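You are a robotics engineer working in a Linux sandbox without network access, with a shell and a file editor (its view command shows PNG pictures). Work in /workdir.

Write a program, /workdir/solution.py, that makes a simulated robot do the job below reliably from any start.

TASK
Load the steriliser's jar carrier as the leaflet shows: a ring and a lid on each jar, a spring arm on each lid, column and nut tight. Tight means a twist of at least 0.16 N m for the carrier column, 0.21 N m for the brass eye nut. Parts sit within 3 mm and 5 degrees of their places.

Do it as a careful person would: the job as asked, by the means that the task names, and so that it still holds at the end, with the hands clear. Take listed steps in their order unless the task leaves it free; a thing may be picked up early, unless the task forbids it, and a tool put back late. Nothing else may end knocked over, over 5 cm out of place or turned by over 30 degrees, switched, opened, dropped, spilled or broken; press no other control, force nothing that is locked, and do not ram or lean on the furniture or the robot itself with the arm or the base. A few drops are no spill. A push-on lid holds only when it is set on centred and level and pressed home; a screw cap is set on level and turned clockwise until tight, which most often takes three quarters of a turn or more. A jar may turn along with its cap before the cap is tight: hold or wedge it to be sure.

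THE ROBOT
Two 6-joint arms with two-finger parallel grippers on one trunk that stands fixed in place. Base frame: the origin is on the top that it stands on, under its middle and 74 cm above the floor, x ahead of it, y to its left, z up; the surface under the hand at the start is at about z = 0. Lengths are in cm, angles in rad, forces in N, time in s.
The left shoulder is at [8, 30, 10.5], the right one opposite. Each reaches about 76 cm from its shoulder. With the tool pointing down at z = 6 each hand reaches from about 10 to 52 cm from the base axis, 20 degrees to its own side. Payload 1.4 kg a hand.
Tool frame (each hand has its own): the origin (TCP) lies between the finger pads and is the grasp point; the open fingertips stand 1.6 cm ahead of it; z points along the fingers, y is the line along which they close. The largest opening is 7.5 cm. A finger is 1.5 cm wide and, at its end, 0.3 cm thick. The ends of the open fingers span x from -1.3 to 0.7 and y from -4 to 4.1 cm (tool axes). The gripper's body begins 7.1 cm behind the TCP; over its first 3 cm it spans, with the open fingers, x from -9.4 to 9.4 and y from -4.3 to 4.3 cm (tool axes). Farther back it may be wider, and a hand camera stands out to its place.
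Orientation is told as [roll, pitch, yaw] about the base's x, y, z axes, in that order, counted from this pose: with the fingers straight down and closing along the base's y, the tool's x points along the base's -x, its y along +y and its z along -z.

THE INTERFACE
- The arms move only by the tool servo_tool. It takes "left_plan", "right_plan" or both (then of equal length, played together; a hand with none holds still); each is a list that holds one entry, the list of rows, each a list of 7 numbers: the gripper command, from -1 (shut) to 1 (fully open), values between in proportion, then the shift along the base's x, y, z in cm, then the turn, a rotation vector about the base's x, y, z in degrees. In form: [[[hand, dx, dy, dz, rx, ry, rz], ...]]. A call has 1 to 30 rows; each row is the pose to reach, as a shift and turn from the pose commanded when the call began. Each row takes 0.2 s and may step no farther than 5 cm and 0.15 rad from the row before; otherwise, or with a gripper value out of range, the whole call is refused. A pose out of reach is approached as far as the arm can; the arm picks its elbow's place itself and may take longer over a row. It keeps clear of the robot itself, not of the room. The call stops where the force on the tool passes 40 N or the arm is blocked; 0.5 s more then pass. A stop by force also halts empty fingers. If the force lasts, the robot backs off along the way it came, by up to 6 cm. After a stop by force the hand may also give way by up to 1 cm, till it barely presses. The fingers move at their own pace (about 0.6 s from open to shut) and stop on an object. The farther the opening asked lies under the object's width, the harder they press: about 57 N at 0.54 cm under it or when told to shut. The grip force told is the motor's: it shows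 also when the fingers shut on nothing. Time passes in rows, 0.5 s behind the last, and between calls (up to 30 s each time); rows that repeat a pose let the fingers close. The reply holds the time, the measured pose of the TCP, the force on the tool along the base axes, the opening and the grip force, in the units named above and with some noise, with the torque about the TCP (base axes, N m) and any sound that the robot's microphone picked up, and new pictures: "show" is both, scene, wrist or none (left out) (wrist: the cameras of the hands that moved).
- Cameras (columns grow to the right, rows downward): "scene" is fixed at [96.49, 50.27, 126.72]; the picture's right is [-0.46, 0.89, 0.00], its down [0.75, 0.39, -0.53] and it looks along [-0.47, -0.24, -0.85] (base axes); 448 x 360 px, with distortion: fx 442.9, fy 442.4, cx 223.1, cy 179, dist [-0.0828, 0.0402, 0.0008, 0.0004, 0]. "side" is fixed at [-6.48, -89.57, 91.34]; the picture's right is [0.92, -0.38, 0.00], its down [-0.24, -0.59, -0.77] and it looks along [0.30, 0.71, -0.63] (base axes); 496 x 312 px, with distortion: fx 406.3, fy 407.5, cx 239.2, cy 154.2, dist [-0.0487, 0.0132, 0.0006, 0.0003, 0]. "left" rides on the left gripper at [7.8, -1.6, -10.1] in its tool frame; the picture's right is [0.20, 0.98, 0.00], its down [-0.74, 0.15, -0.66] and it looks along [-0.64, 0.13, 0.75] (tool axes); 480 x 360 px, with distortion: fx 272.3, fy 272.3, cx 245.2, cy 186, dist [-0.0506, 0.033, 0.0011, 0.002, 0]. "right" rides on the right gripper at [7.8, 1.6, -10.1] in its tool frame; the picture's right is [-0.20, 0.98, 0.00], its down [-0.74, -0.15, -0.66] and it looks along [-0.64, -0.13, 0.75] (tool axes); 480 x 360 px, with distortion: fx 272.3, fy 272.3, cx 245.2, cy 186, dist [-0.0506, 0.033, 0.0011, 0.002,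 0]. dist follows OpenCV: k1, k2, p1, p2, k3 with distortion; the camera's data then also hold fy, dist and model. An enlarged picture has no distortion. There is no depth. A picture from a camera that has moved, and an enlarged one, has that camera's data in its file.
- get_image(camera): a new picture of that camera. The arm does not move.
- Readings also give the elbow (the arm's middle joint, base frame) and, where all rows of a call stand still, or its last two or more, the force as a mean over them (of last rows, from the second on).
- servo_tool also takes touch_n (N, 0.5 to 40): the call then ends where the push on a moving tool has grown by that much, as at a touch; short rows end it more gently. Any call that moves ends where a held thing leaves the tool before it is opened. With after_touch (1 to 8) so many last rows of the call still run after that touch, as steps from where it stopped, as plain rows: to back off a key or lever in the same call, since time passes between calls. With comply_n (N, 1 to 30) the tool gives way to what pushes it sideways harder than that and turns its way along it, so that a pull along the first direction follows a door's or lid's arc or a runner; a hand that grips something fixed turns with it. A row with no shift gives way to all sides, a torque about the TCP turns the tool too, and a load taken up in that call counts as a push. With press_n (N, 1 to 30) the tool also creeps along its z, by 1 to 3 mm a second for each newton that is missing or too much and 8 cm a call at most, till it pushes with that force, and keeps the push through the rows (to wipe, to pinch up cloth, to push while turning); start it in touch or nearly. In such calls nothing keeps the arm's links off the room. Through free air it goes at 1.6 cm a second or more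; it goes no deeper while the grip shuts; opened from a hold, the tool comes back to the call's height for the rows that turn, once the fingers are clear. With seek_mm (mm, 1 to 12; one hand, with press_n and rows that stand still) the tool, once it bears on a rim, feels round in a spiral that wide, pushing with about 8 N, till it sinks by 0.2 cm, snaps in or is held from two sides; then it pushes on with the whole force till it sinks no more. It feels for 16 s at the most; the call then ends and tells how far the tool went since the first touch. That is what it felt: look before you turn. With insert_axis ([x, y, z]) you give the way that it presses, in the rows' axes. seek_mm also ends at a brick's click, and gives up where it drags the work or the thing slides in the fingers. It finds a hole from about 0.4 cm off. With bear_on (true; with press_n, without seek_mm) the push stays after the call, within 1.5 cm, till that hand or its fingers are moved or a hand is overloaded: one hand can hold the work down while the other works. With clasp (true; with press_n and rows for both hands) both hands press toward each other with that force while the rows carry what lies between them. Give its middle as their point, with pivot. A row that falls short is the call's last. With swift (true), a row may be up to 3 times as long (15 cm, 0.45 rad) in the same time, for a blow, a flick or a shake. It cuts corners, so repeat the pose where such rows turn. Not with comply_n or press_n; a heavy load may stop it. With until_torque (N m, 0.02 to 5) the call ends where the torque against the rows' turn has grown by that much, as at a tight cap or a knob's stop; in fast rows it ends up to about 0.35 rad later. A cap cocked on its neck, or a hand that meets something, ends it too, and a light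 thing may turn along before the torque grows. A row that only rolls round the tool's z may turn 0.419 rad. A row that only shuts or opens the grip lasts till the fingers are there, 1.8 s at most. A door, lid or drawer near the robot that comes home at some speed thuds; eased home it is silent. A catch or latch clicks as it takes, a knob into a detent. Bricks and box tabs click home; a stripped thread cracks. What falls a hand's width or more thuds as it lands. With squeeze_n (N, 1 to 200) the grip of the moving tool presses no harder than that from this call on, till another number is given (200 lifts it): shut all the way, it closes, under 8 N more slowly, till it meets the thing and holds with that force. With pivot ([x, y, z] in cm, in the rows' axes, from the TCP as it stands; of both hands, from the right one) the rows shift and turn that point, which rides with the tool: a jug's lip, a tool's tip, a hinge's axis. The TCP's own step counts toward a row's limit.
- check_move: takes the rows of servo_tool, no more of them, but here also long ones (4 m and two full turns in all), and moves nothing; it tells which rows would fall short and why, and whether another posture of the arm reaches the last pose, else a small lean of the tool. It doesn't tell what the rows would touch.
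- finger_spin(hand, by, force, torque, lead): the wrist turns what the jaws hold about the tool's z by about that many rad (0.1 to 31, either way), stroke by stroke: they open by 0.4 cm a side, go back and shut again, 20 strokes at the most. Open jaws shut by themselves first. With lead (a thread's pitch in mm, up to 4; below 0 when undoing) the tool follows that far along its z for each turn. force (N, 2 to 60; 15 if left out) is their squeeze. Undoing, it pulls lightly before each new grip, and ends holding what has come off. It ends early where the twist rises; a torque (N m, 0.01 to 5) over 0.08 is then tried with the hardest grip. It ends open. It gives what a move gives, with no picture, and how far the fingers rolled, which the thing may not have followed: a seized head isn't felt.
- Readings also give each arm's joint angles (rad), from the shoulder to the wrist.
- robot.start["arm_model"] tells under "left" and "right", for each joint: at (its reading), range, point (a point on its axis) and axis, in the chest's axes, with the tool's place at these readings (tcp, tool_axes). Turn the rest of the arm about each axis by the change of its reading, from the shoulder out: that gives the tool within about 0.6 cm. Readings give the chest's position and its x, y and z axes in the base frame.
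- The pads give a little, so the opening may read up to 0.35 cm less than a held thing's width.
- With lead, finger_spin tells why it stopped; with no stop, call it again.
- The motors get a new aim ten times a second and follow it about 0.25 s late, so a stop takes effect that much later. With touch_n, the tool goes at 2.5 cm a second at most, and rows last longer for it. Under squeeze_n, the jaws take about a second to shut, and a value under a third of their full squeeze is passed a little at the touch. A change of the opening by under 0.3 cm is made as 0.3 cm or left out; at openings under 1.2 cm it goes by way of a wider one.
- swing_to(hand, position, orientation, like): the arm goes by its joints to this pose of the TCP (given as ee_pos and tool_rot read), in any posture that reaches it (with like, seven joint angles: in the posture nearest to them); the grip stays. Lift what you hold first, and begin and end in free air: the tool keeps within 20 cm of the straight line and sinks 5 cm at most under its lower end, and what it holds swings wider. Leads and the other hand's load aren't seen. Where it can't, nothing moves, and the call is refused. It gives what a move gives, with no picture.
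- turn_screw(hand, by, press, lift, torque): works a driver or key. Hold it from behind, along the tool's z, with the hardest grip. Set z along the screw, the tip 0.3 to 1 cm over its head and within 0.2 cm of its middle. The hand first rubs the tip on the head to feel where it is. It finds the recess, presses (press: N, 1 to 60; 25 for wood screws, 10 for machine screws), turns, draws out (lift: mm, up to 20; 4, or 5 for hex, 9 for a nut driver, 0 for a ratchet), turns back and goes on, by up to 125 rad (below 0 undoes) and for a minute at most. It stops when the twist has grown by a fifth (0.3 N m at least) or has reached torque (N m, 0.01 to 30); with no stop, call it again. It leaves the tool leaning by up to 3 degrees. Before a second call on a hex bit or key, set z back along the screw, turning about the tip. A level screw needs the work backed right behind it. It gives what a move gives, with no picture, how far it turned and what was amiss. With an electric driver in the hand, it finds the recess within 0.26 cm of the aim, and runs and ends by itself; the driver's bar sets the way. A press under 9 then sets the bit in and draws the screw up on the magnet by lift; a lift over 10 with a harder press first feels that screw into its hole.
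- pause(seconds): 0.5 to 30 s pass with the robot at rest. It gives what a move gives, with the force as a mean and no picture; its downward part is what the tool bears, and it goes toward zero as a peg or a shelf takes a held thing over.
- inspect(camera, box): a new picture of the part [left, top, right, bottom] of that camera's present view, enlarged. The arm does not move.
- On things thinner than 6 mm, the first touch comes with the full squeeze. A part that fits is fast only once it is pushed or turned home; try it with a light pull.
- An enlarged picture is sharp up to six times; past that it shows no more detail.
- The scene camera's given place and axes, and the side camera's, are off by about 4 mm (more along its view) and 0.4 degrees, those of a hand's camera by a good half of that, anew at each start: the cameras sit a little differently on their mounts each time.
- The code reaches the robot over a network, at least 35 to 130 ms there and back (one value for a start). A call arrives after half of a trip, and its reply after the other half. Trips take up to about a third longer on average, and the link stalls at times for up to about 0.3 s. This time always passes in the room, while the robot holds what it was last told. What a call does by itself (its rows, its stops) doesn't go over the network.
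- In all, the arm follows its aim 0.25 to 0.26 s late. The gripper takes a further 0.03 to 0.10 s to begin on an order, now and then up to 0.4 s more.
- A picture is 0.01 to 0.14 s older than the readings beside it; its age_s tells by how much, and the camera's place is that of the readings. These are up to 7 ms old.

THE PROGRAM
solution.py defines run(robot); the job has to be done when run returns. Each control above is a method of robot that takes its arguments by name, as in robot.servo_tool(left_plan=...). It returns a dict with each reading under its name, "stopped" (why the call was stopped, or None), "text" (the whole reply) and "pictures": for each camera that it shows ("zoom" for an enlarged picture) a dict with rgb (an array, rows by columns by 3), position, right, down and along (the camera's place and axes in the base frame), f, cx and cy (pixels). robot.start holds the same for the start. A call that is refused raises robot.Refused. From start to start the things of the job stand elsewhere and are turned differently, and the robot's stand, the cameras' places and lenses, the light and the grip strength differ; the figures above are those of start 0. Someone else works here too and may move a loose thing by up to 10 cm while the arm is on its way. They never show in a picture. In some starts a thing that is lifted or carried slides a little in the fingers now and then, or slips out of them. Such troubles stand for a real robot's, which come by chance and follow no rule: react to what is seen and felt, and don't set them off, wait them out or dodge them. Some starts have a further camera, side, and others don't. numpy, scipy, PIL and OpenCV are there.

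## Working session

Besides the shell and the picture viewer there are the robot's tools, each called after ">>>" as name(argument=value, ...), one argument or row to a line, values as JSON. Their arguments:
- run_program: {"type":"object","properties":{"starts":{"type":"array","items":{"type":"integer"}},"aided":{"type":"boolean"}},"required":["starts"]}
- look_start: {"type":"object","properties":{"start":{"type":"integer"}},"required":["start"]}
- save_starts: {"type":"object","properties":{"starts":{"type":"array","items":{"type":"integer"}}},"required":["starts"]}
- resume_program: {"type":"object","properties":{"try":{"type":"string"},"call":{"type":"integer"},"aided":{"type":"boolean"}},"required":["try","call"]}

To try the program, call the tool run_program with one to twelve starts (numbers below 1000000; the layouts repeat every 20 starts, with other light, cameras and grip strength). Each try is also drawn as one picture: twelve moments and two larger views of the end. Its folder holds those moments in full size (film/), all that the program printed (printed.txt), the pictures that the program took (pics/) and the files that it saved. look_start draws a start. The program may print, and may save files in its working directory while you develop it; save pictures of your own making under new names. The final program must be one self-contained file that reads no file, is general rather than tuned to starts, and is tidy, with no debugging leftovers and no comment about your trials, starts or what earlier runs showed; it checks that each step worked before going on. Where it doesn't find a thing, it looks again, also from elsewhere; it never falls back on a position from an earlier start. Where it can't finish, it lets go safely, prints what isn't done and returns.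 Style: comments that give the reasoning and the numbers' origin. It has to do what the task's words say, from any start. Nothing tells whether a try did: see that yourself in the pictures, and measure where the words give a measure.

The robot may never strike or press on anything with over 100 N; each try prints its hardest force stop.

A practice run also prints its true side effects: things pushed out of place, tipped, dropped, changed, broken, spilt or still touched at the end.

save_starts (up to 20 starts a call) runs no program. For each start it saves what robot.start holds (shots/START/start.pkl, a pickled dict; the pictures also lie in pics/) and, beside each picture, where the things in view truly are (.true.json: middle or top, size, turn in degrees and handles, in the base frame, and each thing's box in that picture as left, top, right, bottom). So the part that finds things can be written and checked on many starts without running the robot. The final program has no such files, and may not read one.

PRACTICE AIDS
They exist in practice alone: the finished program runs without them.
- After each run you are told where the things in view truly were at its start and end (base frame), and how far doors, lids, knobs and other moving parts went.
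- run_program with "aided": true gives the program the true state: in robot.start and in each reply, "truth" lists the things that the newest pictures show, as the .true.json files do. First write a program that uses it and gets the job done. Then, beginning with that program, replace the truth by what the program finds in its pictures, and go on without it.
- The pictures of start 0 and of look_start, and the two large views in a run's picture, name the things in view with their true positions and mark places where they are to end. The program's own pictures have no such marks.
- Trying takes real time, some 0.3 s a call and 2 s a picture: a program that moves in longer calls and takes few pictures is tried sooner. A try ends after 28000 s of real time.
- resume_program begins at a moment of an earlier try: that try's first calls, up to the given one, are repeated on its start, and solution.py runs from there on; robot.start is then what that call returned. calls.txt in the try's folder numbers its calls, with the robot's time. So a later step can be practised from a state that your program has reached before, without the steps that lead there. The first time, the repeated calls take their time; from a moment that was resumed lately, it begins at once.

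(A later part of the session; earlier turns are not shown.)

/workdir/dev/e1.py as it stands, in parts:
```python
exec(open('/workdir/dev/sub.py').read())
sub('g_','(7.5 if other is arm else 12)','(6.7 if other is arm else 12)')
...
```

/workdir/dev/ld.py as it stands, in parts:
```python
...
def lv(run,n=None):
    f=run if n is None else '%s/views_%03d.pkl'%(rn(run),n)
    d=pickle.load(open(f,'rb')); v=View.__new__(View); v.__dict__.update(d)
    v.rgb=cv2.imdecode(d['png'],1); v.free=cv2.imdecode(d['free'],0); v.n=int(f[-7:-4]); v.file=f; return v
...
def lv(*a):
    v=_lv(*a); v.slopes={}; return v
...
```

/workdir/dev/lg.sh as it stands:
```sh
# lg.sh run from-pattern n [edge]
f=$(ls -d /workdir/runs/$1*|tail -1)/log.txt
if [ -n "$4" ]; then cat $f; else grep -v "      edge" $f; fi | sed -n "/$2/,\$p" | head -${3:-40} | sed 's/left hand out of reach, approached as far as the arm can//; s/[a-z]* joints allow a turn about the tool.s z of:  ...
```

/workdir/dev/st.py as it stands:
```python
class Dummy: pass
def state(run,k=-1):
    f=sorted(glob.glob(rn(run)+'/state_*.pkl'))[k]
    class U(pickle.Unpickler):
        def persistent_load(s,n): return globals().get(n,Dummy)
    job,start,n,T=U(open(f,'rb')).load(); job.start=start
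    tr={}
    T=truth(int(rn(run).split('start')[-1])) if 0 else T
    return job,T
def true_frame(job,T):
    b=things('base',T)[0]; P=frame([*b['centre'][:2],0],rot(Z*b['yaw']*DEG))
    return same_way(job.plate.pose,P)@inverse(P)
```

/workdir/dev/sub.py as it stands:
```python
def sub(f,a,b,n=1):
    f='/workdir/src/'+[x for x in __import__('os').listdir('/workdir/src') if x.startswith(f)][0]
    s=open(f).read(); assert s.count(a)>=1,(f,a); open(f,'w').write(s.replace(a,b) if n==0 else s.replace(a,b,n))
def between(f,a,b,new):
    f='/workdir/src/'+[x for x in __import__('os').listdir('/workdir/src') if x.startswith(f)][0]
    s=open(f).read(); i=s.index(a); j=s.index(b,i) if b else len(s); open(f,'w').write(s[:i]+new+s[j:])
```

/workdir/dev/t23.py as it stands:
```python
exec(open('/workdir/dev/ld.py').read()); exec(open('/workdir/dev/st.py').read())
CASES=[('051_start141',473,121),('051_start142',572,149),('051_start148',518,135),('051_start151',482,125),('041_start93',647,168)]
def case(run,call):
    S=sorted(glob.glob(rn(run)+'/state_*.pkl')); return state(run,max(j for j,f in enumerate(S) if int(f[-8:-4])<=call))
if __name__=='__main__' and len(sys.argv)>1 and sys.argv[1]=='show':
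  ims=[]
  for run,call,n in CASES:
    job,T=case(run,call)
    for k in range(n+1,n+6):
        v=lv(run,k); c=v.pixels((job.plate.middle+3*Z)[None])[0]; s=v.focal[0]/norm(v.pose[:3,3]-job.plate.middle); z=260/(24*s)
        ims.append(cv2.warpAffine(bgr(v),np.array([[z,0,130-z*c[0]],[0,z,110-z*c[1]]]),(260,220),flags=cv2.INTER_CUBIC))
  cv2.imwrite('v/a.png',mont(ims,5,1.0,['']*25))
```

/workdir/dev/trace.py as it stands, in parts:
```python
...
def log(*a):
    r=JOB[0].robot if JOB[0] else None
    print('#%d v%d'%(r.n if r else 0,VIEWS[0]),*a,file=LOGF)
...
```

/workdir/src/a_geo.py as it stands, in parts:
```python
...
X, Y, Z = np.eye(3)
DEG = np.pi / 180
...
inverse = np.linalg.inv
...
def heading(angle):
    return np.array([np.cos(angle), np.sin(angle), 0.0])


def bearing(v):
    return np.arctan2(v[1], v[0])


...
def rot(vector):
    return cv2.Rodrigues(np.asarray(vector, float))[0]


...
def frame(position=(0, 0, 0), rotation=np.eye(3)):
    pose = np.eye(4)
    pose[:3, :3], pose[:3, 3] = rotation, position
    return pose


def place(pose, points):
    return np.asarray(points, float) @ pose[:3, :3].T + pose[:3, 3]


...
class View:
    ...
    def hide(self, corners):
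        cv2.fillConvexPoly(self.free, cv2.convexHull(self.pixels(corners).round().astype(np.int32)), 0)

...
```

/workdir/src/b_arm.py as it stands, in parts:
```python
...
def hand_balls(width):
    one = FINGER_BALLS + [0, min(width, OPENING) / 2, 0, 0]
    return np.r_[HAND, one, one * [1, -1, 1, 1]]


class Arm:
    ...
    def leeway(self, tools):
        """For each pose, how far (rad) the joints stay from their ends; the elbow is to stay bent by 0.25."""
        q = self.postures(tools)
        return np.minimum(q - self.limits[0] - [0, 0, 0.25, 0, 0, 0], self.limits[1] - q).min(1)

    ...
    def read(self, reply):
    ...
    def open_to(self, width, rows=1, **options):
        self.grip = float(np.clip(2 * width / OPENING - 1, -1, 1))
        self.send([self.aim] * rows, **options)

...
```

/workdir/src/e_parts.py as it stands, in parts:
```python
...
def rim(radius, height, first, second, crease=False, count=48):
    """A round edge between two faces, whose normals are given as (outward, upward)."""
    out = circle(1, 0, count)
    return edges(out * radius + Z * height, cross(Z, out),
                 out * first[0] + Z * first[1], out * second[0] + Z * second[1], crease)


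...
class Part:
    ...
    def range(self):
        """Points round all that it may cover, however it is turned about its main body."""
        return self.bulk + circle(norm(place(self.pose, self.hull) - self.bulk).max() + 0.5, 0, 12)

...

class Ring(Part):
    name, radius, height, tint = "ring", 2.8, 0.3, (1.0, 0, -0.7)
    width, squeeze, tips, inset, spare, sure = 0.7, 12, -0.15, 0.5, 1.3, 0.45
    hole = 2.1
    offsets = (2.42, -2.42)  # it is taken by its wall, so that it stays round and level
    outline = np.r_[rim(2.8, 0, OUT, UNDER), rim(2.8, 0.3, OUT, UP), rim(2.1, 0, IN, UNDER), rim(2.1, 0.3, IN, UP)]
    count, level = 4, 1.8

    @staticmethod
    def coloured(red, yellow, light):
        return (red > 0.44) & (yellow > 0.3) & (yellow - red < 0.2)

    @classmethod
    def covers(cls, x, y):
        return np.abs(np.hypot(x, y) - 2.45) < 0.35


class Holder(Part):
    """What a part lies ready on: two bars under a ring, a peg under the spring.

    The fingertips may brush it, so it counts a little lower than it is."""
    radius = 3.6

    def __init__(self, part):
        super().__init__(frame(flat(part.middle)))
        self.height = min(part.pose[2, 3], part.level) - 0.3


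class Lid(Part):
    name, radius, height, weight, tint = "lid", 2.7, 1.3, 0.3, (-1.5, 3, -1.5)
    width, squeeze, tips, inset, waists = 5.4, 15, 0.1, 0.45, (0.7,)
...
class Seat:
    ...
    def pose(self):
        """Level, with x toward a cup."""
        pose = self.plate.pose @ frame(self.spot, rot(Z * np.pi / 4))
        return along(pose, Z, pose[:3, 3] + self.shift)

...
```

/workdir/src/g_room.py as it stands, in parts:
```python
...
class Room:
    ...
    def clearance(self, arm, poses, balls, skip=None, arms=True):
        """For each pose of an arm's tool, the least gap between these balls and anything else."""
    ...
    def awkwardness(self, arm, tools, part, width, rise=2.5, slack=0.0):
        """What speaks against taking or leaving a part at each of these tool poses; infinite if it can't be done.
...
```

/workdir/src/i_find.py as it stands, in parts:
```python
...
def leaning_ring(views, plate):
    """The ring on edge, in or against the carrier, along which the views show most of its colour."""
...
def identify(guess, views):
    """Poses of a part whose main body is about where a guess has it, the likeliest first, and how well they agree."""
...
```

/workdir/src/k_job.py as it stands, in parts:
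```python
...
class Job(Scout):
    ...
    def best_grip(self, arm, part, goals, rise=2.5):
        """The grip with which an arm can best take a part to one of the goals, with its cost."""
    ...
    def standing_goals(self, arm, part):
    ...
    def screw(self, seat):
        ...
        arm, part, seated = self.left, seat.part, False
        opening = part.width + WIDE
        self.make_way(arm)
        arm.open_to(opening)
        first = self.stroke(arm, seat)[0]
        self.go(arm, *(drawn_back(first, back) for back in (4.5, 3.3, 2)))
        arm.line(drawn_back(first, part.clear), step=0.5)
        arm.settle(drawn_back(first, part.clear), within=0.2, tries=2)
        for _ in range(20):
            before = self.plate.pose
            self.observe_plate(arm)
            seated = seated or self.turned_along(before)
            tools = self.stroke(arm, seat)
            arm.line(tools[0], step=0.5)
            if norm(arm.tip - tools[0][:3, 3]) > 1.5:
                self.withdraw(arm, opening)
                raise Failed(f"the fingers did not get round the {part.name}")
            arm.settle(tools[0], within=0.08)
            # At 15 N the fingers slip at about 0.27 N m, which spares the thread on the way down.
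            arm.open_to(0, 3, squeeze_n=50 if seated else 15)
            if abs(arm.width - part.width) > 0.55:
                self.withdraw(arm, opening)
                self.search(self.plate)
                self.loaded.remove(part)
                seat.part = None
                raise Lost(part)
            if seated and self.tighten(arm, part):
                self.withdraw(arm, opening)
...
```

View /workdir/v/a.png

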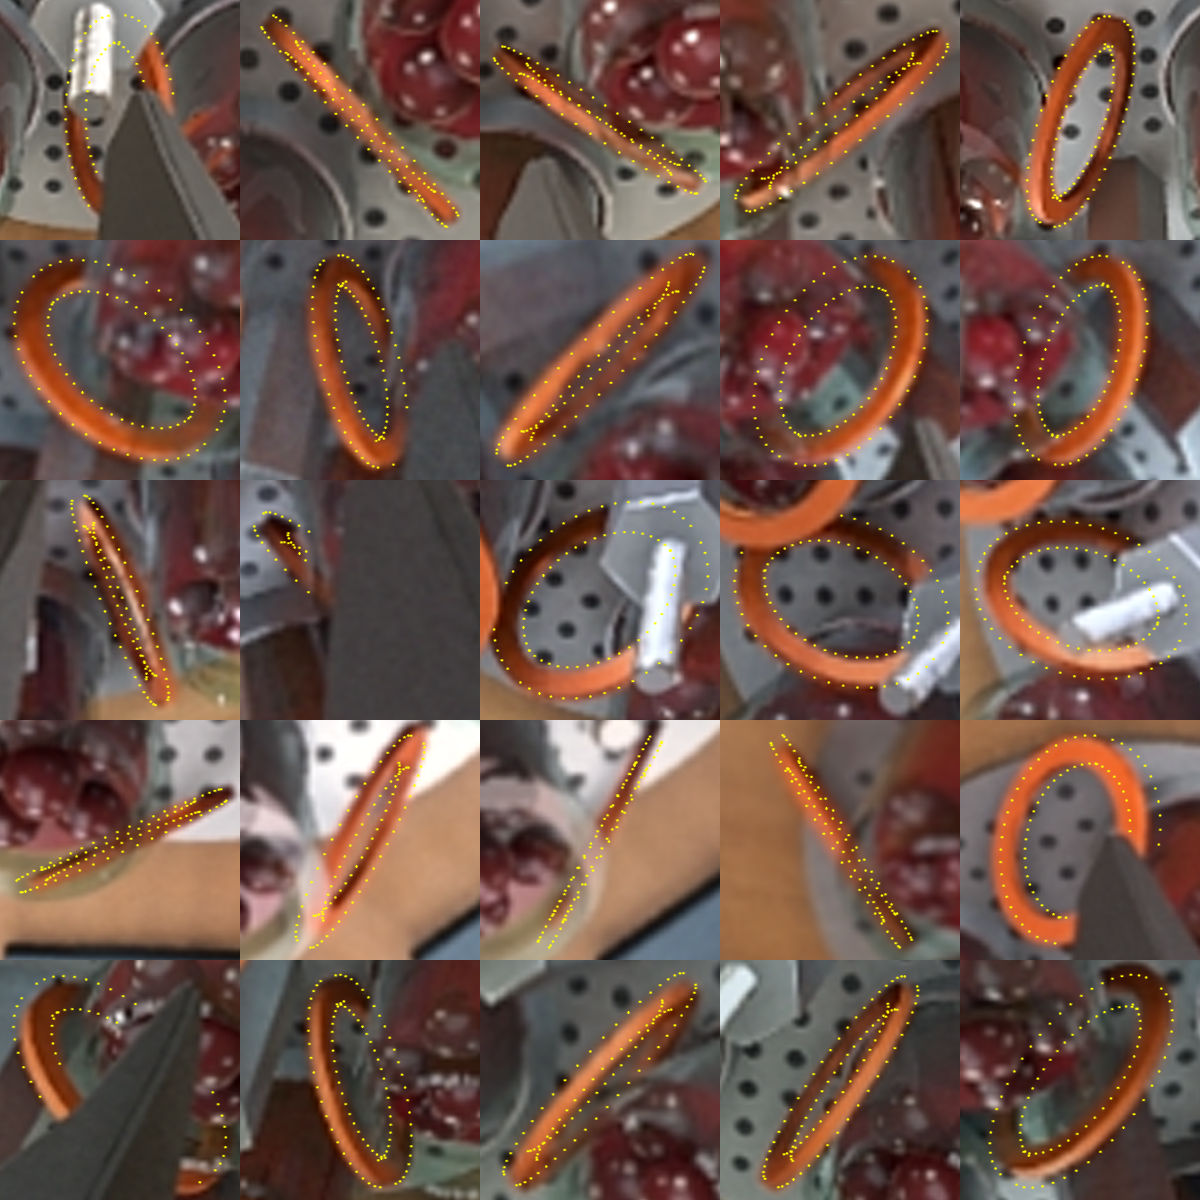

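```bash
cd /workdir; cat runs/04[12]*/log.txt | grep "shut w" | awk '{print $5}' | sort -n | awk '{b=sprintf("%.2f",$1); if($1<1.2) c[b]++} END{for(k in c) print k,c[k]}' | sort -n | tr '\n' ';'; echo; grep -h "shut w 0\.[0-2]" runs/0[345]*/log.txt | head -12; bash dev/lg.sh 051_start143 "FILL 15" 150 | grep -v "see \|plate " | head -70
```

```text
0.00 5;0.04 1;0.48 4;0.49 1;0.51 6;0.53 1;0.54 3;0.55 9;0.56 9;0.57 5;0.58 5;0.59 6;0.60 4;0.61 3;0.62 8;0.64 5;0.65 5;0.66 3;0.67 2;0.68 3;0.69 2;0.70 7;0.71 1;0.72 3;0.73 1;0.75 1;
#478 v125     shut w 0.0 gf 42.1 miss [ 0.09 -0.14  0.87] F [-0.2 -0.2  0.6] [0.8 0.1 0.3] dt 2.2
#617 v170     shut w 0.0 gf 12.1 miss [ 0.08 -0.08  0.36] F [-1.1  0.8  1.4] [ 0.6 -2.1  2. ] dt 2.0
#142 v59     shut w 0.0 gf 0.0 miss [-1.25  0.43  2.91] F [-1.3  0.8  2.1] [-0.8  0.2  1.5] dt 2.5
#173 v67     shut w 0.0 gf 23.2 miss [-1.32  0.37  3.01] F [-2.4 -0.1  2.5] [-2.1 -0.2  2.4] dt 2.5
#204 v75     shut w 0.0 gf 4.0 miss [-1.1   0.28  2.71] F [-1.5 -1.4  2.8] [-1.   1.6  2.1] dt 2.5
#235 v83     shut w 0.0 gf 7.1 miss [-1.21  0.37  2.74] F [-1.9 -0.1  1.2] [-0.4 -0.7  2.1] dt 2.4
#266 v91     shut w 0.0 gf 15.0 miss [-1.05  0.26  2.62] F [-2.6  0.5  1.8] [-1.3  0.   1.5] dt 2.4
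#297 v99     shut w 0.0 gf 10.9 miss [-1.14  0.28  2.79] F [-2.5  0.8  2.3] [-0.8  1.1  1. ] dt 2.4
#328 v107     shut w 0.0 gf 10.0 miss [-1.27  0.23  3.08] F [-2.   0.9  2.2] [-1.9  0.5  2.2] dt 2.4
#359 v115     shut w 0.0 gf 10.4 miss [-1.19  0.21  2.87] F [-1.4 -0.3  1. ] [-1.2  0.5  2.1] dt 2.4
#390 v123     shut w 0.0 gf 4.9 miss [-1.14  0.2   3.07] F [-2.   0.4  2.5] [-1.5  0.   2.1] dt 2.5
#421 v131     shut w 0.0 gf 39.0 miss [-1.04  0.22  2.63] F [-1.3  0.3  0.5] [-1.1  0.6  2.6] dt 2.6
#760 v211 FILL 15 eye nut t=1446.1
#760 v211 take left eye nut [26.57 -7.66 2.15] lean 45 tool z [.09 -.7 -.71]
#768 v213 shut w 2.69 gf 26.1 miss [.04 .03 -.02] F [-.6 1.3 -.6] [-.5 -.6 -.9] dt 2.1
#770 v214 took True w 2.69 [-.06 -.07 -.01]
#770 v214 set down eye nut
#779 v216 take left eye nut [39.27 10.07 2.18] lean 10 tool z [-.04 -.17 -.98]
#787 v218 shut w 2.69 gf 26.6 miss [.01 -0. .02] F [-.9 1.8 -1.] [-1.6 1. -.3] dt 2.0
#789 v219 took True w 2.69 [-.06 -.03 .02]
#789 v219 put eye nut
#792 v219 DROP eye nut [7.4 -6.9 18.7] -> [(array([13.5, -6.1, 1.4]), 90)]
#793 v219 !! lower Lost the eye nut is not where it was
#793 v219 SEARCH eye nut [34.36 13. 18.74]
#806 v225 confirm eye nut True .55 [40.97 13.92 1.34] moved .2 tilt 89.9 err [.1 .02 -.06] tt 90
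#806 v225 take right eye nut [40.97 13.92 1.34] lean 45 tool z [-.12 .7 -.71]
#818 v227 shut w 2.69 gf 26.9 miss [.13 -.09 -.15] F [2.4 2.4 1.1] [-2. -1.3 .6] dt 2.0
#820 v228 took True w 2.69 [-.13 -.05 -.08]
#820 v228 set down eye nut
#830 v230 take left eye nut [21.32 6.74 2.13] lean 0 tool z [-.01 -0. -1.]
#842 v232 shut w 2.69 gf 27.0 miss [.03 .05 -.1] F [.4 -.3 -.9] [-.9 .3 -.7] dt 2.0
#844 v233 took True w 2.69 [-.08 .06 -.11]
#844 v233 put eye nut
#849 v235 under [-.02 -0. -.01] .62 
#857 v236 lowered None [-.05 -.07 .37] [-.8 2.4 .2]
#862 v238 check eye nut True off [-.02 -.02 .03] [-.01 -.15 0.]
#868 v239 shut w 2.72 gf 10.1 miss [-.07 -.04 -.99] F [-.5 .4 -.6] [.3 .9 0.] dt 3.4
#877 v239 stroke 18 False [.04 .09 .06 .04 .07 .07 .04 .05 .05] [(-90.0, 1.0), (45.0, 9.1), (-135.0, 6.1), (-69.0, 12.3)]
#886 v240 shut w 2.75 gf 10.8 miss [.07 -.01 .07] F [1.2 -.3 .8] [1.1 .6 .5] dt 3.4
#895 v240 stroke 18 False [.01 .07 .04 .04 .05 0. .05 .03 .03] [(-90.0, 1.0), (45.0, 9.1), (-135.0, 6.1), (122.0, 12.2)]
#906 v241 shut w 2.72 gf 13.7 miss [.05 .02 .07] F [-1.4 .6 -.1] [-.7 .3 .1] dt 3.5
#915 v241 stroke 18 False [.06 .03 .03 .02 .02 -.01 .03 .03 0.] [(-90.0, 1.0), (45.0, 9.1), (-135.0, 6.1), (-40.0, 12.2)]
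#923 v242 shut w 2.75 gf 12.4 miss [-0. .02 -.05] F [0. -.5 .5] [.2 -.3 .6] dt 3.4
#932 v242 stroke 18 False [.05 .1 .05 .07 .06 -.01 .07 .06 .03] [(-90.0, 1.0), (45.0, 9.1), (-135.0, 6.1), (150.0, 12.1)]
#941 v243 shut w 2.75 gf 10.4 miss [.06 -.03 -.07] F [.8 .4 -.4] [.9 .5 .5] dt 3.4
#950 v243 stroke 18 False [.01 .02 0. .05 .03 .02 .03 .05 .04] [(-90.0, 1.0), (45.0, 9.1), (-135.0, 6.1), (-10.0, 12.1)]
#958 v244 shut w 2.75 gf 10.4 miss [-.01 -.01 .02] F [-.1 -.3 -1.2] [.2 -.4 -.3] dt 3.3
#967 v244 stroke 18 False [.05 .05 .03 .03 .03 .01 .04 .01 .03] [(-90.0, 1.0), (45.0, 9.1), (-135.0, 6.1), (178.0, 12.0)]
#974 v245 shut w 2.75 gf 10.4 miss [-.03 -.05 .05] F [-.1 -.3 -.5] [0. 1.2 -1.1] dt 3.2
#983 v245 stroke 18 False [.01 .01 .05 -.02 .04 .01 .06 .07 .12] [(-90.0, 1.0), (45.0, 9.1), (-135.0, 6.1), (22.0, 12.0)]
#992 v246 shut w 2.75 gf 13.4 miss [.08 .06 -.05] F [.6 .4 .5] [-.4 -.4 .1] dt 3.2
#1001 v246 stroke 18 False [.05 .12 .01 .06 .14 .06 .13 .12 .08] [(-90.0, 1.0), (45.0, 9.1), (-135.0, 6.1), (4.0, 12.0)]
#1010 v247 shut w 2.72 gf 12.2 miss [.07 .04 -.04] F [0. .7 -.3] [.4 -1.2 -.2] dt 3.2
#1019 v247 stroke 18 False [.08 .07 .11 .12 .05 .1 .1 .08 .11] [(-90.0, 1.0), (45.0, 9.1), (-135.0, 6.1), (-5.0, 12.0)]
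#1026 v248 shut w 2.75 gf 11.5 miss [-.01 -.05 .01] F [-1.3 .6 -.3] [-.5 .4 .2] dt 3.4
#1035 v248 stroke 18 False [.09 .07 .11 .08 .1 .14 .06 .1 .12] [(-90.0, 1.0), (45.0, 9.1), (-135.0, 6.1), (-18.0, 12.0)]
#1043 v249 shut w 2.69 gf 15.0 miss [-.02 -.08 -.04] F [1.9 .1 .4] [1.7 -1.1 .5] dt 3.6
#1052 v249 stroke 18 False [.03 .1 .08 .06 .16 .13 .1 .13 .1] [(-90.0, 1.0), (45.0, 9.1), (-135.0, 6.1), (-20.0, 12.0)]
#1060 v250 shut w 2.69 gf 12.9 miss [.02 .03 -.03] F [.3 .2 -.7] [.1 -.8 -.2] dt 3.2
#1069 v250 stroke 18 False [.07 .13 0. .12 .14 .07 .12 .15 .08] [(-90.0, 1.0), (45.0, 9.1), (-135.0, 6.1), (-21.0, 12.0)]
#1078 v251 shut w 2.69 gf 12.6 miss [.1 .04 -0.] F [.3 -.3 0.] [.2 .1 .4] dt 3.4
#1087 v251 stroke 18 False [.09 .11 -.01 .09 .13 .1 .1 .16 .1] [(-90.0, 1.0), (45.0, 9.1), (-135.0, 6.1), (-23.0, 12.0)]
#1094 v252 shut w 2.69 gf 12.4 miss [.1 .07 .07] F [1. .3 .1] [.5 1.1 .3] dt 3.4
#1103 v252 stroke 18 False [.08 .14 .05 .09 .13 .03 .12 .15 .11] [(-90.0, 1.0), (45.0, 9.1), (-135.0, 6.1), (-25.0, 12.0)]
#1112 v253 shut w 2.72 gf 14.0 miss [.04 .01 .09] F [1.4 -1.1 .7] [.3 .1 1.1] dt 3.4
#1121 v253 stroke 18 False [.13 .12 .02 .1 .14 .08 .12 .13 .11] [(-90.0, 1.0), (45.0, 9.1), (-135.0, 6.1), (-26.0, 12.0)]
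#1129 v254 shut w 2.72 gf 13.8 miss [.02 -.01 .03] F [.6 -.4 -.8] [1.5 -1.6 -.3] dt 3.2
#1138 v254 stroke 18 False [.09 .1 .04 .05 .12 .05 .13 .14 .11] [(-90.0, 1.0), (45.0, 9.1), (-135.0, 6.1), (-28.0, 12.0)]
#1145 v255 shut w 2.72 gf 13.2 miss [.03 .02 -.02] F [.9 .6 -.3] [1.1 -.3 .8] dt 3.2
#1154 v255 stroke 18 False [.09 .15 .01 .13 .13 .01 .08 .1 .1] [(-90.0, 1.0), (45.0, 9.1), (-135.0, 6.1), (-29.0, 12.0)]
#1161 v256 shut w 2.75 gf 14.2 miss [.05 .08 -.03] F [.1 -.8 -.2] [1.4 -.3 1.6] dt 3.6
#1170 v256 stroke 18 False [.1 .07 .09 .1 .06 .03 .12 .09 .14] [(-90.0, 1.0), (45.0, 9.1), (-135.0, 6.1), (-30.0, 12.0)]
#1177 v257 shut w 2.75 gf 10.3 miss [.08 .1 -.01] F [.6 -1.4 -.2] [-.3 -1.5 .2] dt 3.4
#1186 v257 stroke 18 False [.13 .07 .05 .11 .05 .11 .14 .02 .1] [(-90.0, 1.0), (45.0, 9.1), (-135.0, 6.1), (-31.0, 12.0)]
#1195 v258 shut w 2.75 gf 11.0 miss [.1 -.01 .03] F [.9 -.1 .9] [1.8 -.2 1.3] dt 3.2
#1204 v258 stroke 18 False [.08 .03 .06 .11 -.02 .06 .12 .04 .16] [(-90.0, 1.0), (45.0, 9.1), (-135.0, 6.1), (-32.0, 12.0)]
#1215 v259 shut w 2.75 gf 12.2 miss [.06 -.02 -1.99] F [0. .4 -1.3] [-.6 .6 -.8] dt 3.4
#1224 v259 stroke 18 False [.09 .03 .11 .14 .02 .08 .16 .06 .12] [(-90.0, 1.0), (45.0, 9.1), (-135.0, 6.1), (-33.0, 12.0)]
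#1232 v260 shut w 2.75 gf 11.8 miss [.01 0. .03] F [-.1 -.2 -.6] [-.7 -.2 -.1] dt 3.4
#1241 v260 stroke 18 False [.08 .06 .07 .12 .03 .08 .14 .02 .15] [(-90.0, 1.0), (45.0, 9.1), (-135.0, 6.1), (-33.0, 12.0)]
#1249 v261 shut w 2.75 gf 12.2 miss [.06 .06 -.05] F [-1.3 -.2 -.7] [-1.2 .1 -.5] dt 3.2
#1256 v261 stroke 18 True [.13 .02 .1 .13 .05 .13 .17] [(-90.0, 1.0), (45.0, 9.1), (-135.0, 6.1), (-34.0, 12.0)]
```

```bash
cd /workdir; cat runs/051_start145/printed.txt | tail -12; grep -n "FILL\|!!\|INJ\|inject" runs/051_start145/log.txt | tail -24; cat dev/inject.py
```

```text
the column is not where it was
the jar is not where it was
the jar is not where it was
no hand can get the jar to its place
no hand can get the jar to its place
no hand can get the jar to its place
Not done: the jar could not be put on. On the carrier so far: ['column', 'jar', 'jar', 'jar']
21:#177 v78 FILL 1 column t=382.5
45:#216 v86 !! lower Lost the column is not where it was
107:#397 v115 FILL 2 jar t=861.0
118:#413 v118 !! lower Lost the jar is not where it was
142:#455 v131 FILL 3 jar t=971.8
162:#481 v138 FILL 4 jar t=1013.0
174:#497 v141 !! lower Lost the jar is not where it was
222:#582 v164 FILL 5 jar t=1208.9

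# dev only: drop parts over the carrier
INJ={'rng':None,'done':set(),'p':{Jar:.15,Ring:.3,Lid:.15,Spring:.6,Nut:.8,Column:.3},'on':False}
_lu=Job.line_up
def line_up(s,arm,seat):
    if INJ['rng'] is None: INJ['rng']=np.random.default_rng(int(abs(s.plate.pose[:2,3]).sum()*1e4))
    INJ['on']=s.step not in INJ['done'] and INJ['rng'].uniform()<INJ['p'][seat.kind]; INJ['done'].add(s.step)
    try: return _lu(s,arm,seat)
    finally: INJ['on']=False
Job.line_up=line_up
_tr=Room.travel
def travel(s,arm,goal):
    if INJ['on'] and arm.held:
        INJ['on']=False; path=s.route(arm,goal); job=JOB[0]
        near=[i for i,q in enumerate(path or []) if norm(flat(place(arm.true_chain(q)[0],arm.hold[:3,3])-job.plate.middle))<13]
        if near:
            k=INJ['rng'].choice(near); arm.follow(path[:k+1]); part=arm.let_go(); arm.open_to(part.width+1.2,4)
            save(job); r=job.robot.get_image(camera='scene'); c=[t for t in r.get('truth') or [] if type(part) in [k for n,k in KNAMES.items() if n in t['name']]]
            c=[t for t in c if not any(type(o) is type(part) and o is not part and norm(o.middle-place(job.W,np.array(t['centre'])))<1.2 for o in s.parts)]
            loc=lambda p:place(inverse(job.plate.pose),p).round(1)
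            log('DROP',part.name,loc(part.middle),'->',[(loc(place(job.W,np.array(t['centre']))),t['tilt']) for t in c]); snap(job.robot,'drop%02d'%job.step,job.plate.middle+4*Z,34)
            raise Lost(part)
    return _tr(s,arm,goal)
Room.travel=travel
```

```bash
cd /workdir; bash dev/lg.sh 051_start145 "FILL 4" 200 | grep -v "plate " | cut -c1-150 | head -90; python3 - <<'E'
import glob,re
for f in sorted(glob.glob('/workdir/runs/04[12]*/log.txt')+glob.glob('/workdir/runs/051*/log.txt')):
    t=open(f).read(); out=[]
    for a,b in (('FILL 1 ','FILL 2 '),('FILL 15 ','ZZZ')):
        if a in t:
            s=t[t.index(a):]; s=s[:s.index(b)] if b in s else s
            out.append((s.count('  stroke '),s.count('  tighten ')))
    print(f.split('/')[-2][-3:],out,end='; ')
E
```

```text
#481 v138 FILL 4 jar t=1013.0
#481 v138 take left jar [41.62 69.89 4.25] lean 30 tool z [.38 .37 -.85]
#484 v139 see jar True .49 moved [.04 .03 .26] 1.0deg tilt .9 err [.06 .15 .22] tt 0
#487 v140 see jar True .50 moved [-.14 .07 -.02] .1deg tilt .9 err [-.09 .22 .2] tt 0
#491 v140 shut w 5.31 gf 21.6 miss [.03 .08 .1] F [-2.8 -1.9 -1.] [-2.2 -2.9 -.2] dt 2.3
#493 v141 see jar held True .46 moved [.01 .01 .06] .3deg tilt .6 err [-.07 .23 .31] tt 1
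#493 v141 took True w 5.31 [.05 .01 -.05]
#493 v141 put jar
#496 v141 DROP jar [1.4 5.8 18.7] -> [(array([-14.4, -2.9, 2.7]), 90)]
#497 v141 !! lower Lost the jar is not where it was
#497 v141 SEARCH jar [30.21 34.73 18.7]
#511 v147 confirm jar True .32 [14.32 25.84 2.5] moved .1 tilt 88.2 err [-.23 -.16 -.2] tt 90
#511 v147 take left jar [45.51 30.02 2.66] lean 105 tool z [.25 .23 -.94]
#515 v148 see jar True .42 moved [-.22 .14 -.01] 1.7deg tilt 85.4 err [.08 .05 -.05] tt 90
#517 v149 see jar True .39 moved [.01 .02 -0.] .5deg tilt 85.4 err [.1 .06 -.05] tt 90
#523 v149 shut w 5.34 gf 21.0 miss [.47 .04 .67] F [-1.5 .4 3.1] [.1 -.9 1.] dt 2.4
#525 v150 see jar held True .47 moved [.09 -.12 -.06] 4.5deg tilt 90.7 err [.09 .18 .02] tt 91
#525 v150 took True w 5.31 [.31 -.04 -.41]
#525 v150 set down jar
#527 v151 see jar held True .46 moved [-.05 -.04 -0.] 1.4deg tilt 88.2 err [-.08 .2 .08] tt 88
#534 v152 see jar True .49 moved [-.01 -.06 -.05] .2deg tilt 90.1 err [-.11 .12 .04] tt 90
#534 v152 take left jar [10.9 54.77 2.74] lean 55 tool z [.57 -.02 -.82]
#537 v153 see jar True .43 moved [.15 .03 -.05] .4deg tilt 90.4 err [.05 .15 -.01] tt 90
#540 v154 see jar True .42 moved [-.06 -.01 0.] .1deg tilt 90.4 err [-.01 .15 -.01] tt 90
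#543 v154 shut w 5.34 gf 21.1 miss [-.06 .09 -.03] F [.5 -1.8 0.] [.3 -1. -.3] dt 2.3
#545 v155 see jar held True .44 moved [.01 .05 -.03] .6deg tilt 90.0 err [-0. .17 .07] tt 90
#545 v155 took True w 5.34 [.05 -.08 .07]
#545 v155 set down jar
#548 v156 see jar held True .48 moved [-.09 -.13 -.03] .3deg tilt .9 err [-.1 .19 .05] tt 1
#555 v157 see jar True .49 moved [-.04 -.21 .09] .9deg tilt .9 err [-.15 .14 .09] tt 0
#555 v157 take left jar [10.96 54.79 3.59] lean 0 tool z [-0. .02 -1.]
#559 v158 see jar True .56 moved [.08 .06 -.09] .2deg tilt .7 err [-.07 .2 -0.] tt 0
#561 v159 see jar True .53 moved [.05 .02 .02] .1deg tilt .7 err [-.02 .22 .02] tt 0
#564 v159 shut w 5.36 gf 21.8 miss [-.06 .08 -0.] F [-.3 .5 .3] [0. .3 .1] dt 2.2
#566 v160 see jar held True .45 moved [-.08 .01 -.06] .2deg tilt .1 err [-.11 .22 .06] tt 1
#566 v160 took True w 5.36 [-.02 .03 .06]
#566 v160 put jar
#571 v162 see jar held True .40 moved [-.14 -.01 -.02] .2deg tilt .5 err [.04 -.12 -.21] tt 1
#577 v162 lowered None [-.02 -.06 -.2] [1.6 -.8 0.]
#582 v164 see jar True .55 moved [.04 .05 -.17] .0deg tilt .0 err [.05 -.06 -.2] tt 0
#582 v164 check jar True off [.02 -0. -.16] [-.01 -.03 -0.]
#582 v164 FILL 5 jar t=1208.9
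#582 v164 take left jar [14.32 25.84 2.5] lean 120 tool z [-.03 .56 -.83]
#584 v164 [call 584 text: : row 18 (row 18: the arm would meet the robot's body; short by .7 cm and .017 rad)]
#585 v165 see jar True .43 moved [.2 -.02 .06] 1.7deg tilt 88.4 err [-.03 -.17 -.14] tt 90
#586 v165 [call 586 text: : row 1 (row 1: the arm would meet the robot's body; short by 1.2 cm and .035 rad)]
#587 v165 [call 587 text: : row 1 (row 1: the arm would meet the robot's body; short by .9 cm and .017 rad)]
#588 v165 [call 588 text: : row 1 (row 1: the arm would meet the robot's body; short by .8 cm and .017 rad)]
#590 v165 took False w 7.5 None
#590 v165 take left jar [14.52 25.83 2.56] lean 120 tool z [-.04 .55 -.83]
#592 v165 [call 592 text: : row 1 (row 1: the arm would meet the robot's body; short by 1.5 cm and .07 rad)]
#593 v166 see jar True .42 moved [.01 -.01 .01] .2deg tilt 88.6 err [-.02 -.18 -.12] tt 90
#594 v166 [call 594 text: : row 1 (row 1: the arm would meet the robot's body; short by 1.3 cm and .017 rad)]
#595 v166 [call 595 text: : row 1 (row 1: the arm would meet the robot's body; short by .9 cm and .017 rad)]
#596 v166 [call 596 text: : row 1 (row 1: the arm would meet the robot's body; short by .9 cm and .017 rad)]
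#598 v166 took False w 7.5 None
#598 v166 take left jar [14.53 25.82 2.58] lean 120 tool z [-.04 .55 -.83]
#600 v166 [call 600 text: : row 1 (row 1: the arm would meet the robot's body; short by 1.4 cm and .07 rad)]
#601 v167 see jar True .42 moved [-0. -0. 0.] .1deg tilt 88.7 err [-.02 -.18 -.12] tt 90
#602 v167 [call 602 text: : row 1 (row 1: the arm would meet the robot's body; short by 1.2 cm and .017 rad)]
#603 v167 [call 603 text: : row 1 (row 1: the arm would meet the robot's body; short by .9 cm and .017 rad)]
#604 v167 [call 604 text: : row 1 (row 1: the arm would meet the robot's body; short by .9 cm and .017 rad)]
#606 v167 took False w 7.5 None
#606 v167 take left jar [14.53 25.82 2.58] lean 120 tool z [-.04 .55 -.84]
#608 v167 [call 608 text: : row 1 (row 1: the arm would meet the robot's body; short by 1.3 cm and .052 rad)]
#609 v168 see jar True .41 moved [0. -0. 0.] .1deg tilt 88.8 err [-.02 -.19 -.12] tt 90
#610 v168 [call 610 text: : row 1 (row 1: the arm would meet the robot's body; short by 1.3 cm and .017 rad)]
#611 v168 [call 611 text: : row 1 (row 1: the arm would meet the robot's body; short by .9 cm and .017 rad)]
#612 v168 [call 612 text: : row 1 (row 1: the arm would meet the robot's body; short by .9 cm and .017 rad)]
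#614 v168 took False w 7.5 None
#614 v168 take left jar [14.53 25.81 2.58] lean 120 tool z [-.04 .55 -.84]
#616 v168 [call 616 text: : row 1 (row 1: the arm would meet the robot's body; short by 1.1 cm and .052 rad)]
#617 v169 see jar True .41 moved [-.01 -.03 -0.] .2deg tilt 89.0 err [-.03 -.22 -.12] tt 90
#618 v169 [call 618 text: : row 1 (row 1: the arm would meet the robot's body; short by 1.3 cm and .017 rad)]
#619 v169 [call 619 text: : row 1 (row 1: the arm would meet the robot's body; short by .9 cm and .017 rad)]
#620 v169 [call 620 text: : row 1 (row 1: the arm would meet the robot's body; short by .9 cm and .017 rad)]
#622 v169 took False w 7.5 None
#622 v169 take left jar [14.52 25.79 2.58] lean 120 tool z [-.04 .54 -.84]
#624 v169 [call 624 text: : row 1 (row 1: the arm would meet the robot's body; short by 1.1 cm and .07 rad)]
#625 v170 see jar True .41 moved [-0. -0. 0.] .1deg tilt 89.1 err [-.03 -.22 -.12] tt 90
#626 v170 [call 626 text: : row 1 (row 1: the arm would meet the robot's body; short by 1.3 cm and .017 rad)]
#627 v170 [call 627 text: : row 1 (row 1: the arm would meet the robot's body; short by .9 cm and .017 rad)]
#628 v170 [call 628 text: : row 1 (row 1: the arm would meet the robot's body; short by .9 cm and .017 rad)]
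#630 v170 took False w 7.5 None
#630 v170 take left jar [14.52 25.78 2.58] lean 120 tool z [-.04 .54 -.84]
#632 v170 [call 632 text: : row 1 (row 1: the arm would meet the robot's body; short by 1.1 cm and .07 rad)]
#633 v171 see jar True .41 moved [-0. 0. -0.] .1deg tilt 89.1 err [-.03 -.22 -.13] tt 90
#634 v171 [call 634 text: : row 1 (row 1: the arm would meet the robot's body; short by 1.3 cm and .017 rad)]
#635 v171 [call 635 text: : row 1 (row 1: the arm would meet the robot's body; short by .9 cm and .017 rad)]
#636 v171 [call 636 text: : row 1 (row 1: the arm would meet the robot's body; short by .9 cm and .017 rad)]
100 [(7, 1), (8, 2)]; 101 [(7, 1), (12, 3)]; 102 [(7, 1), (8, 2)]; t86 [(7, 1), (10, 2)]; t88 [(7, 1), (9, 8)]; t89 [(7, 1), (9, 2)]; t90 [(6, 1), (16, 2)]; t91 [(7, 1), (8, 3)]; t93 [(7, 1)]; t95 [(7, 1), (8, 4)]; t96 [(7, 1), (8, 4)]; t99 [(7, 1), (8, 2)]; 103 [(7, 1), (10, 3)]; 104 [(7, 1), (8, 3)]; 105 [(7, 1), (8, 3)]; 107 [(7, 1), (8, 3)]; 109 [(7, 1), (8, 2)]; 112 [(7, 1), (8, 3)]; 113 [(7, 1), (8, 2)]; 114 [(7, 1), (8, 2)]; 115 [(7, 1), (8, 3)]; 117 [(7, 1), (8, 2)]; 118 [(7, 1), (8, 3)]; 120 [(7, 1), (8, 2)]; 140 [(7, 1), (7, 4)]; 141 [(7, 1)]; 142 [(7, 1)]; 143 [(7, 1), (23, 3)]; 144 [(7, 1), (8, 2)]; 145 [(7, 1)]; 146 [(7, 1)]; 147 [(7, 1)]; 148 [(7, 1)]; 149 [(7, 1), (0, 0)]; 150 [(7, 2), (8, 4)]; 151 [(7, 1)]; 
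```

```bash
cd /workdir; cp -r src bak/src9; python3 - <<'E'
exec(open('dev/sub.py').read())
sub('k_',"        for _ in range(20):\n            before = self.plate.pose","        for strokes in range(20):\n            before = self.plate.pose")
sub('k_',"""            # At 15 N the fingers slip at about 0.27 N m, which spares the thread on the way down.
            arm.open_to(0, 3, squeeze_n=50 if seated else 15)""","""            # At 15 N the fingers slip at about 0.2 N m, which spares the thread on its four turns down.
            # That much can hide in the joints' friction, so after these the grip grows firmer.
            arm.open_to(0, 3, squeeze_n=50 if seated else 15 if strokes < 8 else 28)""")
between('e_','class Ring(Part)','    outline = np.r_[rim(2.8','''class Ring(Part):
    name, radius, height, tint = "ring", 2.8, 0.3, (1.0, 0, -0.7)
    squeeze, tips, inset, spare, sure = 12, -0.15, 0.5, 1.3, 0.45
    hole, base, totter = 2.1, radius, 42 * DEG
    offsets = (2.42, -2.42)  # it is taken by its wall, so that it stays round and level
''')
sub('e_',"""        return np.abs(np.hypot(x, y) - 2.45) < 0.35
""","""        return np.abs(np.hypot(x, y) - 2.45) < 0.35

    @property
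    def width(self):
        return self.height if self.lies else self.radius - self.hole

    def grips(self):
        \"\"\"One that has come to stand on edge is pinched by its faces, anywhere round its upper half.\"\"\"
        if not self.lies:
            return super().grips()
        down = bearing(-Z @ self.pose[:3, :3])
        return [((abs(lean) + abs(lean - around)) / 60,
                 frame(Z * self.height / 2 - 2.45 * heading(down + around * DEG),
                       rot(Z * (down + lean * DEG)) @ rot(Y * np.pi / 2) @ rot(Z * flip * DEG)) @ frame(-0.8 * Z))
                for around in range(-90, 91, 15) for lean in range(-60, 61, 15) for flip in (90, -90)]
""")
E
cat > dev/t25.py <<'E'
exec(open('/workdir/dev/t23.py').read())
import time
for run,call,n in CASES:
    job,T=case(run,call); vs=[lv(run,k) for k in range(n+1,n+6)]
    job.room.parts=[p for p in job.room.parts if not(isinstance(p,Ring) and p not in job.loaded and p.bottom>3)]; job.room.unknown=0
    for a in job.arms: a.held=None
    for v in vs:
        for p in job.room.parts:
            if isinstance(p,Ring): v.hide(place(p.pose,p.hull))
    p=Ring(identify(leaning_ring(vs,job.plate),vs)[0][0]); job.room.parts.append(p)
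    print(run,place(inverse(job.plate.pose),p.middle),inverse(job.plate.pose)[:3,:3]@p.axis,'loaded',len(job.loaded))
    c,g=map(np.array,zip(*p.grips()))
    for arm in job.arms:
        for sp in (1.3,0.9):
            for slack in (0,0.3,0.6):
                a=job.room.awkwardness(arm,p.pose@g,p,p.width+sp,slack=slack); print('  ',arm.side,sp,slack,np.isfinite(a).sum(),'%.1f'%a.min(),end=';')
        print()
        print('     best',job.best_grip(arm,p,job.standing_goals(arm,p))[0])
E
python3 dev/t25.py
```

```text
051_start141 [-0.52  4.66  3.39] [ 0.89 -0.15  0.43] loaded 6
   left 1.3 0 10 0.2;   left 1.3 0.3 12 0.2;   left 1.3 0.6 20 0.2;   left 0.9 0 11 0.1;   left 0.9 0.3 14 0.1;   left 0.9 0.6 22 0.1;
     best 2.4148061990477965
   right 1.3 0 0 inf;   right 1.3 0.3 0 inf;   right 1.3 0.6 0 inf;   right 0.9 0 0 inf;   right 0.9 0.3 0 inf;   right 0.9 0.6 0 inf;
     best inf
051_start142 [-2.24  1.71  3.57] [ 0.65 -0.76  0.02] loaded 8
   left 1.3 0 0 inf;   left 1.3 0.3 27 6.0;   left 1.3 0.6 51 6.0;   left 0.9 0 2 3.9;   left 0.9 0.3 39 3.9;   left 0.9 0.6 64 3.9;
     best inf
   right 1.3 0 0 inf;   right 1.3 0.3 9 6.5;   right 1.3 0.6 12 6.5;   right 0.9 0 1 3.9;   right 0.9 0.3 11 3.9;   right 0.9 0.6 13 3.9;
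     best inf
051_start148 [4.25 0.62 3.34] [-0.52 -0.79  0.32] loaded 6
   left 1.3 0 5 2.0;   left 1.3 0.3 8 2.0;   left 1.3 0.6 12 2.0;   left 0.9 0 5 1.7;   left 0.9 0.3 8 1.7;   left 0.9 0.6 12 1.7;
     best 3.5934423356478273
   right 1.3 0 0 inf;   right 1.3 0.3 0 inf;   right 1.3 0.6 0 inf;   right 0.9 0 0 inf;   right 0.9 0.3 0 inf;   right 0.9 0.6 0 inf;
     best inf
051_start151 [-2.6  -8.15  3.3 ] [ 0.41 -0.73  0.54] loaded 5
   left 1.3 0 0 inf;   left 1.3 0.3 0 inf;   left 1.3 0.6 0 inf;   left 0.9 0 0 inf;   left 0.9 0.3 0 inf;   left 0.9 0.6 0 inf;
     best inf
   right 1.3 0 0 inf;   right 1.3 0.3 0 inf;   right 1.3 0.6 0 inf;   right 0.9 0 0 inf;   right 0.9 0.3 0 inf;   right 0.9 0.6 0 inf;
     best inf
041_start93 [-1.85  3.09  4.58] [ 0.88 -0.47  0.09] loaded 8
   left 1.3 0 2 4.1;   left 1.3 0.3 14 4.1;   left 1.3 0.6 77 4.1;   left 0.9 0 4 3.4;   left 0.9 0.3 24 3.4;   left 0.9 0.6 88 3.4;
     best 6.305456402194173
   right 1.3 0 0 inf;   right 1.3 0.3 4 7.8;   right 1.3 0.6 16 7.8;   right 0.9 0 0 inf;   right 0.9 0.3 7 5.3;   right 0.9 0.6 18 5.3;
     best inf
```

```bash
cd /workdir; cat >> dev/t25.py <<'E'
    if '151' in run:
        arm=job.left; print(p.middle,p.axis,job.plate.middle)
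        down=bearing(-Z@p.pose[:3,:3])
        for lean in range(-90,91,15):
            row=[]
            for around in range(-90,91,30):
                best=(-9,)
                for flip in (90,-90):
                    t=p.pose@frame(Z*.15-2.45*heading(down+around*DEG),rot(Z*(down+lean*DEG))@rot(Y*np.pi/2)@rot(Z*flip*DEG))@frame(-.8*Z)
                    b=hand_balls(1.6); lw=arm.leeway(t[None])[0]; cl=job.room.clearance(arm,[t],b,p,False)[0]
                    best=max(best,(min(cl,10*lw),cl,lw))
                row.append('%5.1f/%5.2f'%best[1:])
            print(lean,*row)
E
python3 dev/t25.py | grep -A16 start151 | tail -14;  python3 dev/t25.py | grep -A20 start151 | tail -3
```

```text
   right 1.3 0 0 inf;   right 1.3 0.3 0 inf;   right 1.3 0.6 0 inf;   right 0.9 0 0 inf;   right 0.9 0.3 0 inf;   right 0.9 0.6 0 inf;
     best inf
[25.86  4.95  3.33] [ 0.44 -0.72  0.54] [28.12 13.2   1.03]
-90  -6.0/-0.72  -5.0/-0.72  -4.2/-0.70  -3.9/-0.68  -4.2/-0.65  -5.0/-0.63  -6.0/-0.62
-75  -4.2/-0.34  -3.2/-0.34  -2.4/-0.31  -2.5/-0.27  -3.5/-0.22  -3.5/-0.18  -4.2/-0.15
-60  -2.7/ 0.13  -2.7/ 0.12  -2.5/ 0.14  -2.4/ 0.18  -2.9/ 0.25  -2.9/ 0.32  -3.4/ 0.37
-45  -2.5/ 0.56  -2.3/ 0.53  -1.7/ 0.53  -1.7/ 0.58  -2.0/ 0.59  -2.4/ 0.59  -2.3/-0.23
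-30  -1.5/-0.13  -1.5/-0.13  -1.4/-0.10  -1.5/ 0.77  -1.6/ 0.78  -1.8/ 0.08  -1.9/ 0.10
-15  -1.9/ 0.13  -1.0/ 0.74  -1.4/ 0.72  -1.4/ 0.22  -1.7/ 0.27  -1.5/ 0.31  -1.6/ 0.33
0  -1.1/ 0.61  -1.2/ 0.62  -1.6/ 0.37  -1.3/ 0.42  -1.6/ 0.47  -1.1/ 0.50  -0.9/ 0.51
15  -1.6/ 0.53  -1.5/ 0.54  -1.7/ 0.54  -1.4/ 0.56  -1.3/ 0.57  -0.4/ 0.58  -0.2/ 0.58
30  -1.9/ 0.51  -1.8/ 0.52  -1.6/ 0.61  -1.4/ 0.64  -1.4/ 0.47  -1.4/ 0.43  -1.5/ 0.42
45  -2.2/ 0.64  -2.0/ 0.40  -1.6/ 0.34  -1.5/ 0.26  -1.4/ 0.18  -1.0/ 0.13  -0.8/ 0.13
60  -2.0/ 0.42  -1.8/ 0.42  -1.6/-0.10  -1.4/ 0.44  -1.6/ 0.45  -1.9/ 0.46  -2.0/ 0.46
90  -6.0/-0.60  -5.0/-0.60  -5.7/-0.52  -5.5/-0.54  -5.7/-0.56  -5.0/-0.60  -6.0/-0.60
041_start93 [-1.85  3.09  4.58] [ 0.88 -0.47  0.09] loaded 8
   left 1.3 0 2 4.1;   left 1.3 0.3 14 4.1;   left 1.3 0.6 77 4.1;   left 0.9 0 4 3.4;   left 0.9 0.3 24 3.4;   left 0.9 0.6 88 3.4;
```

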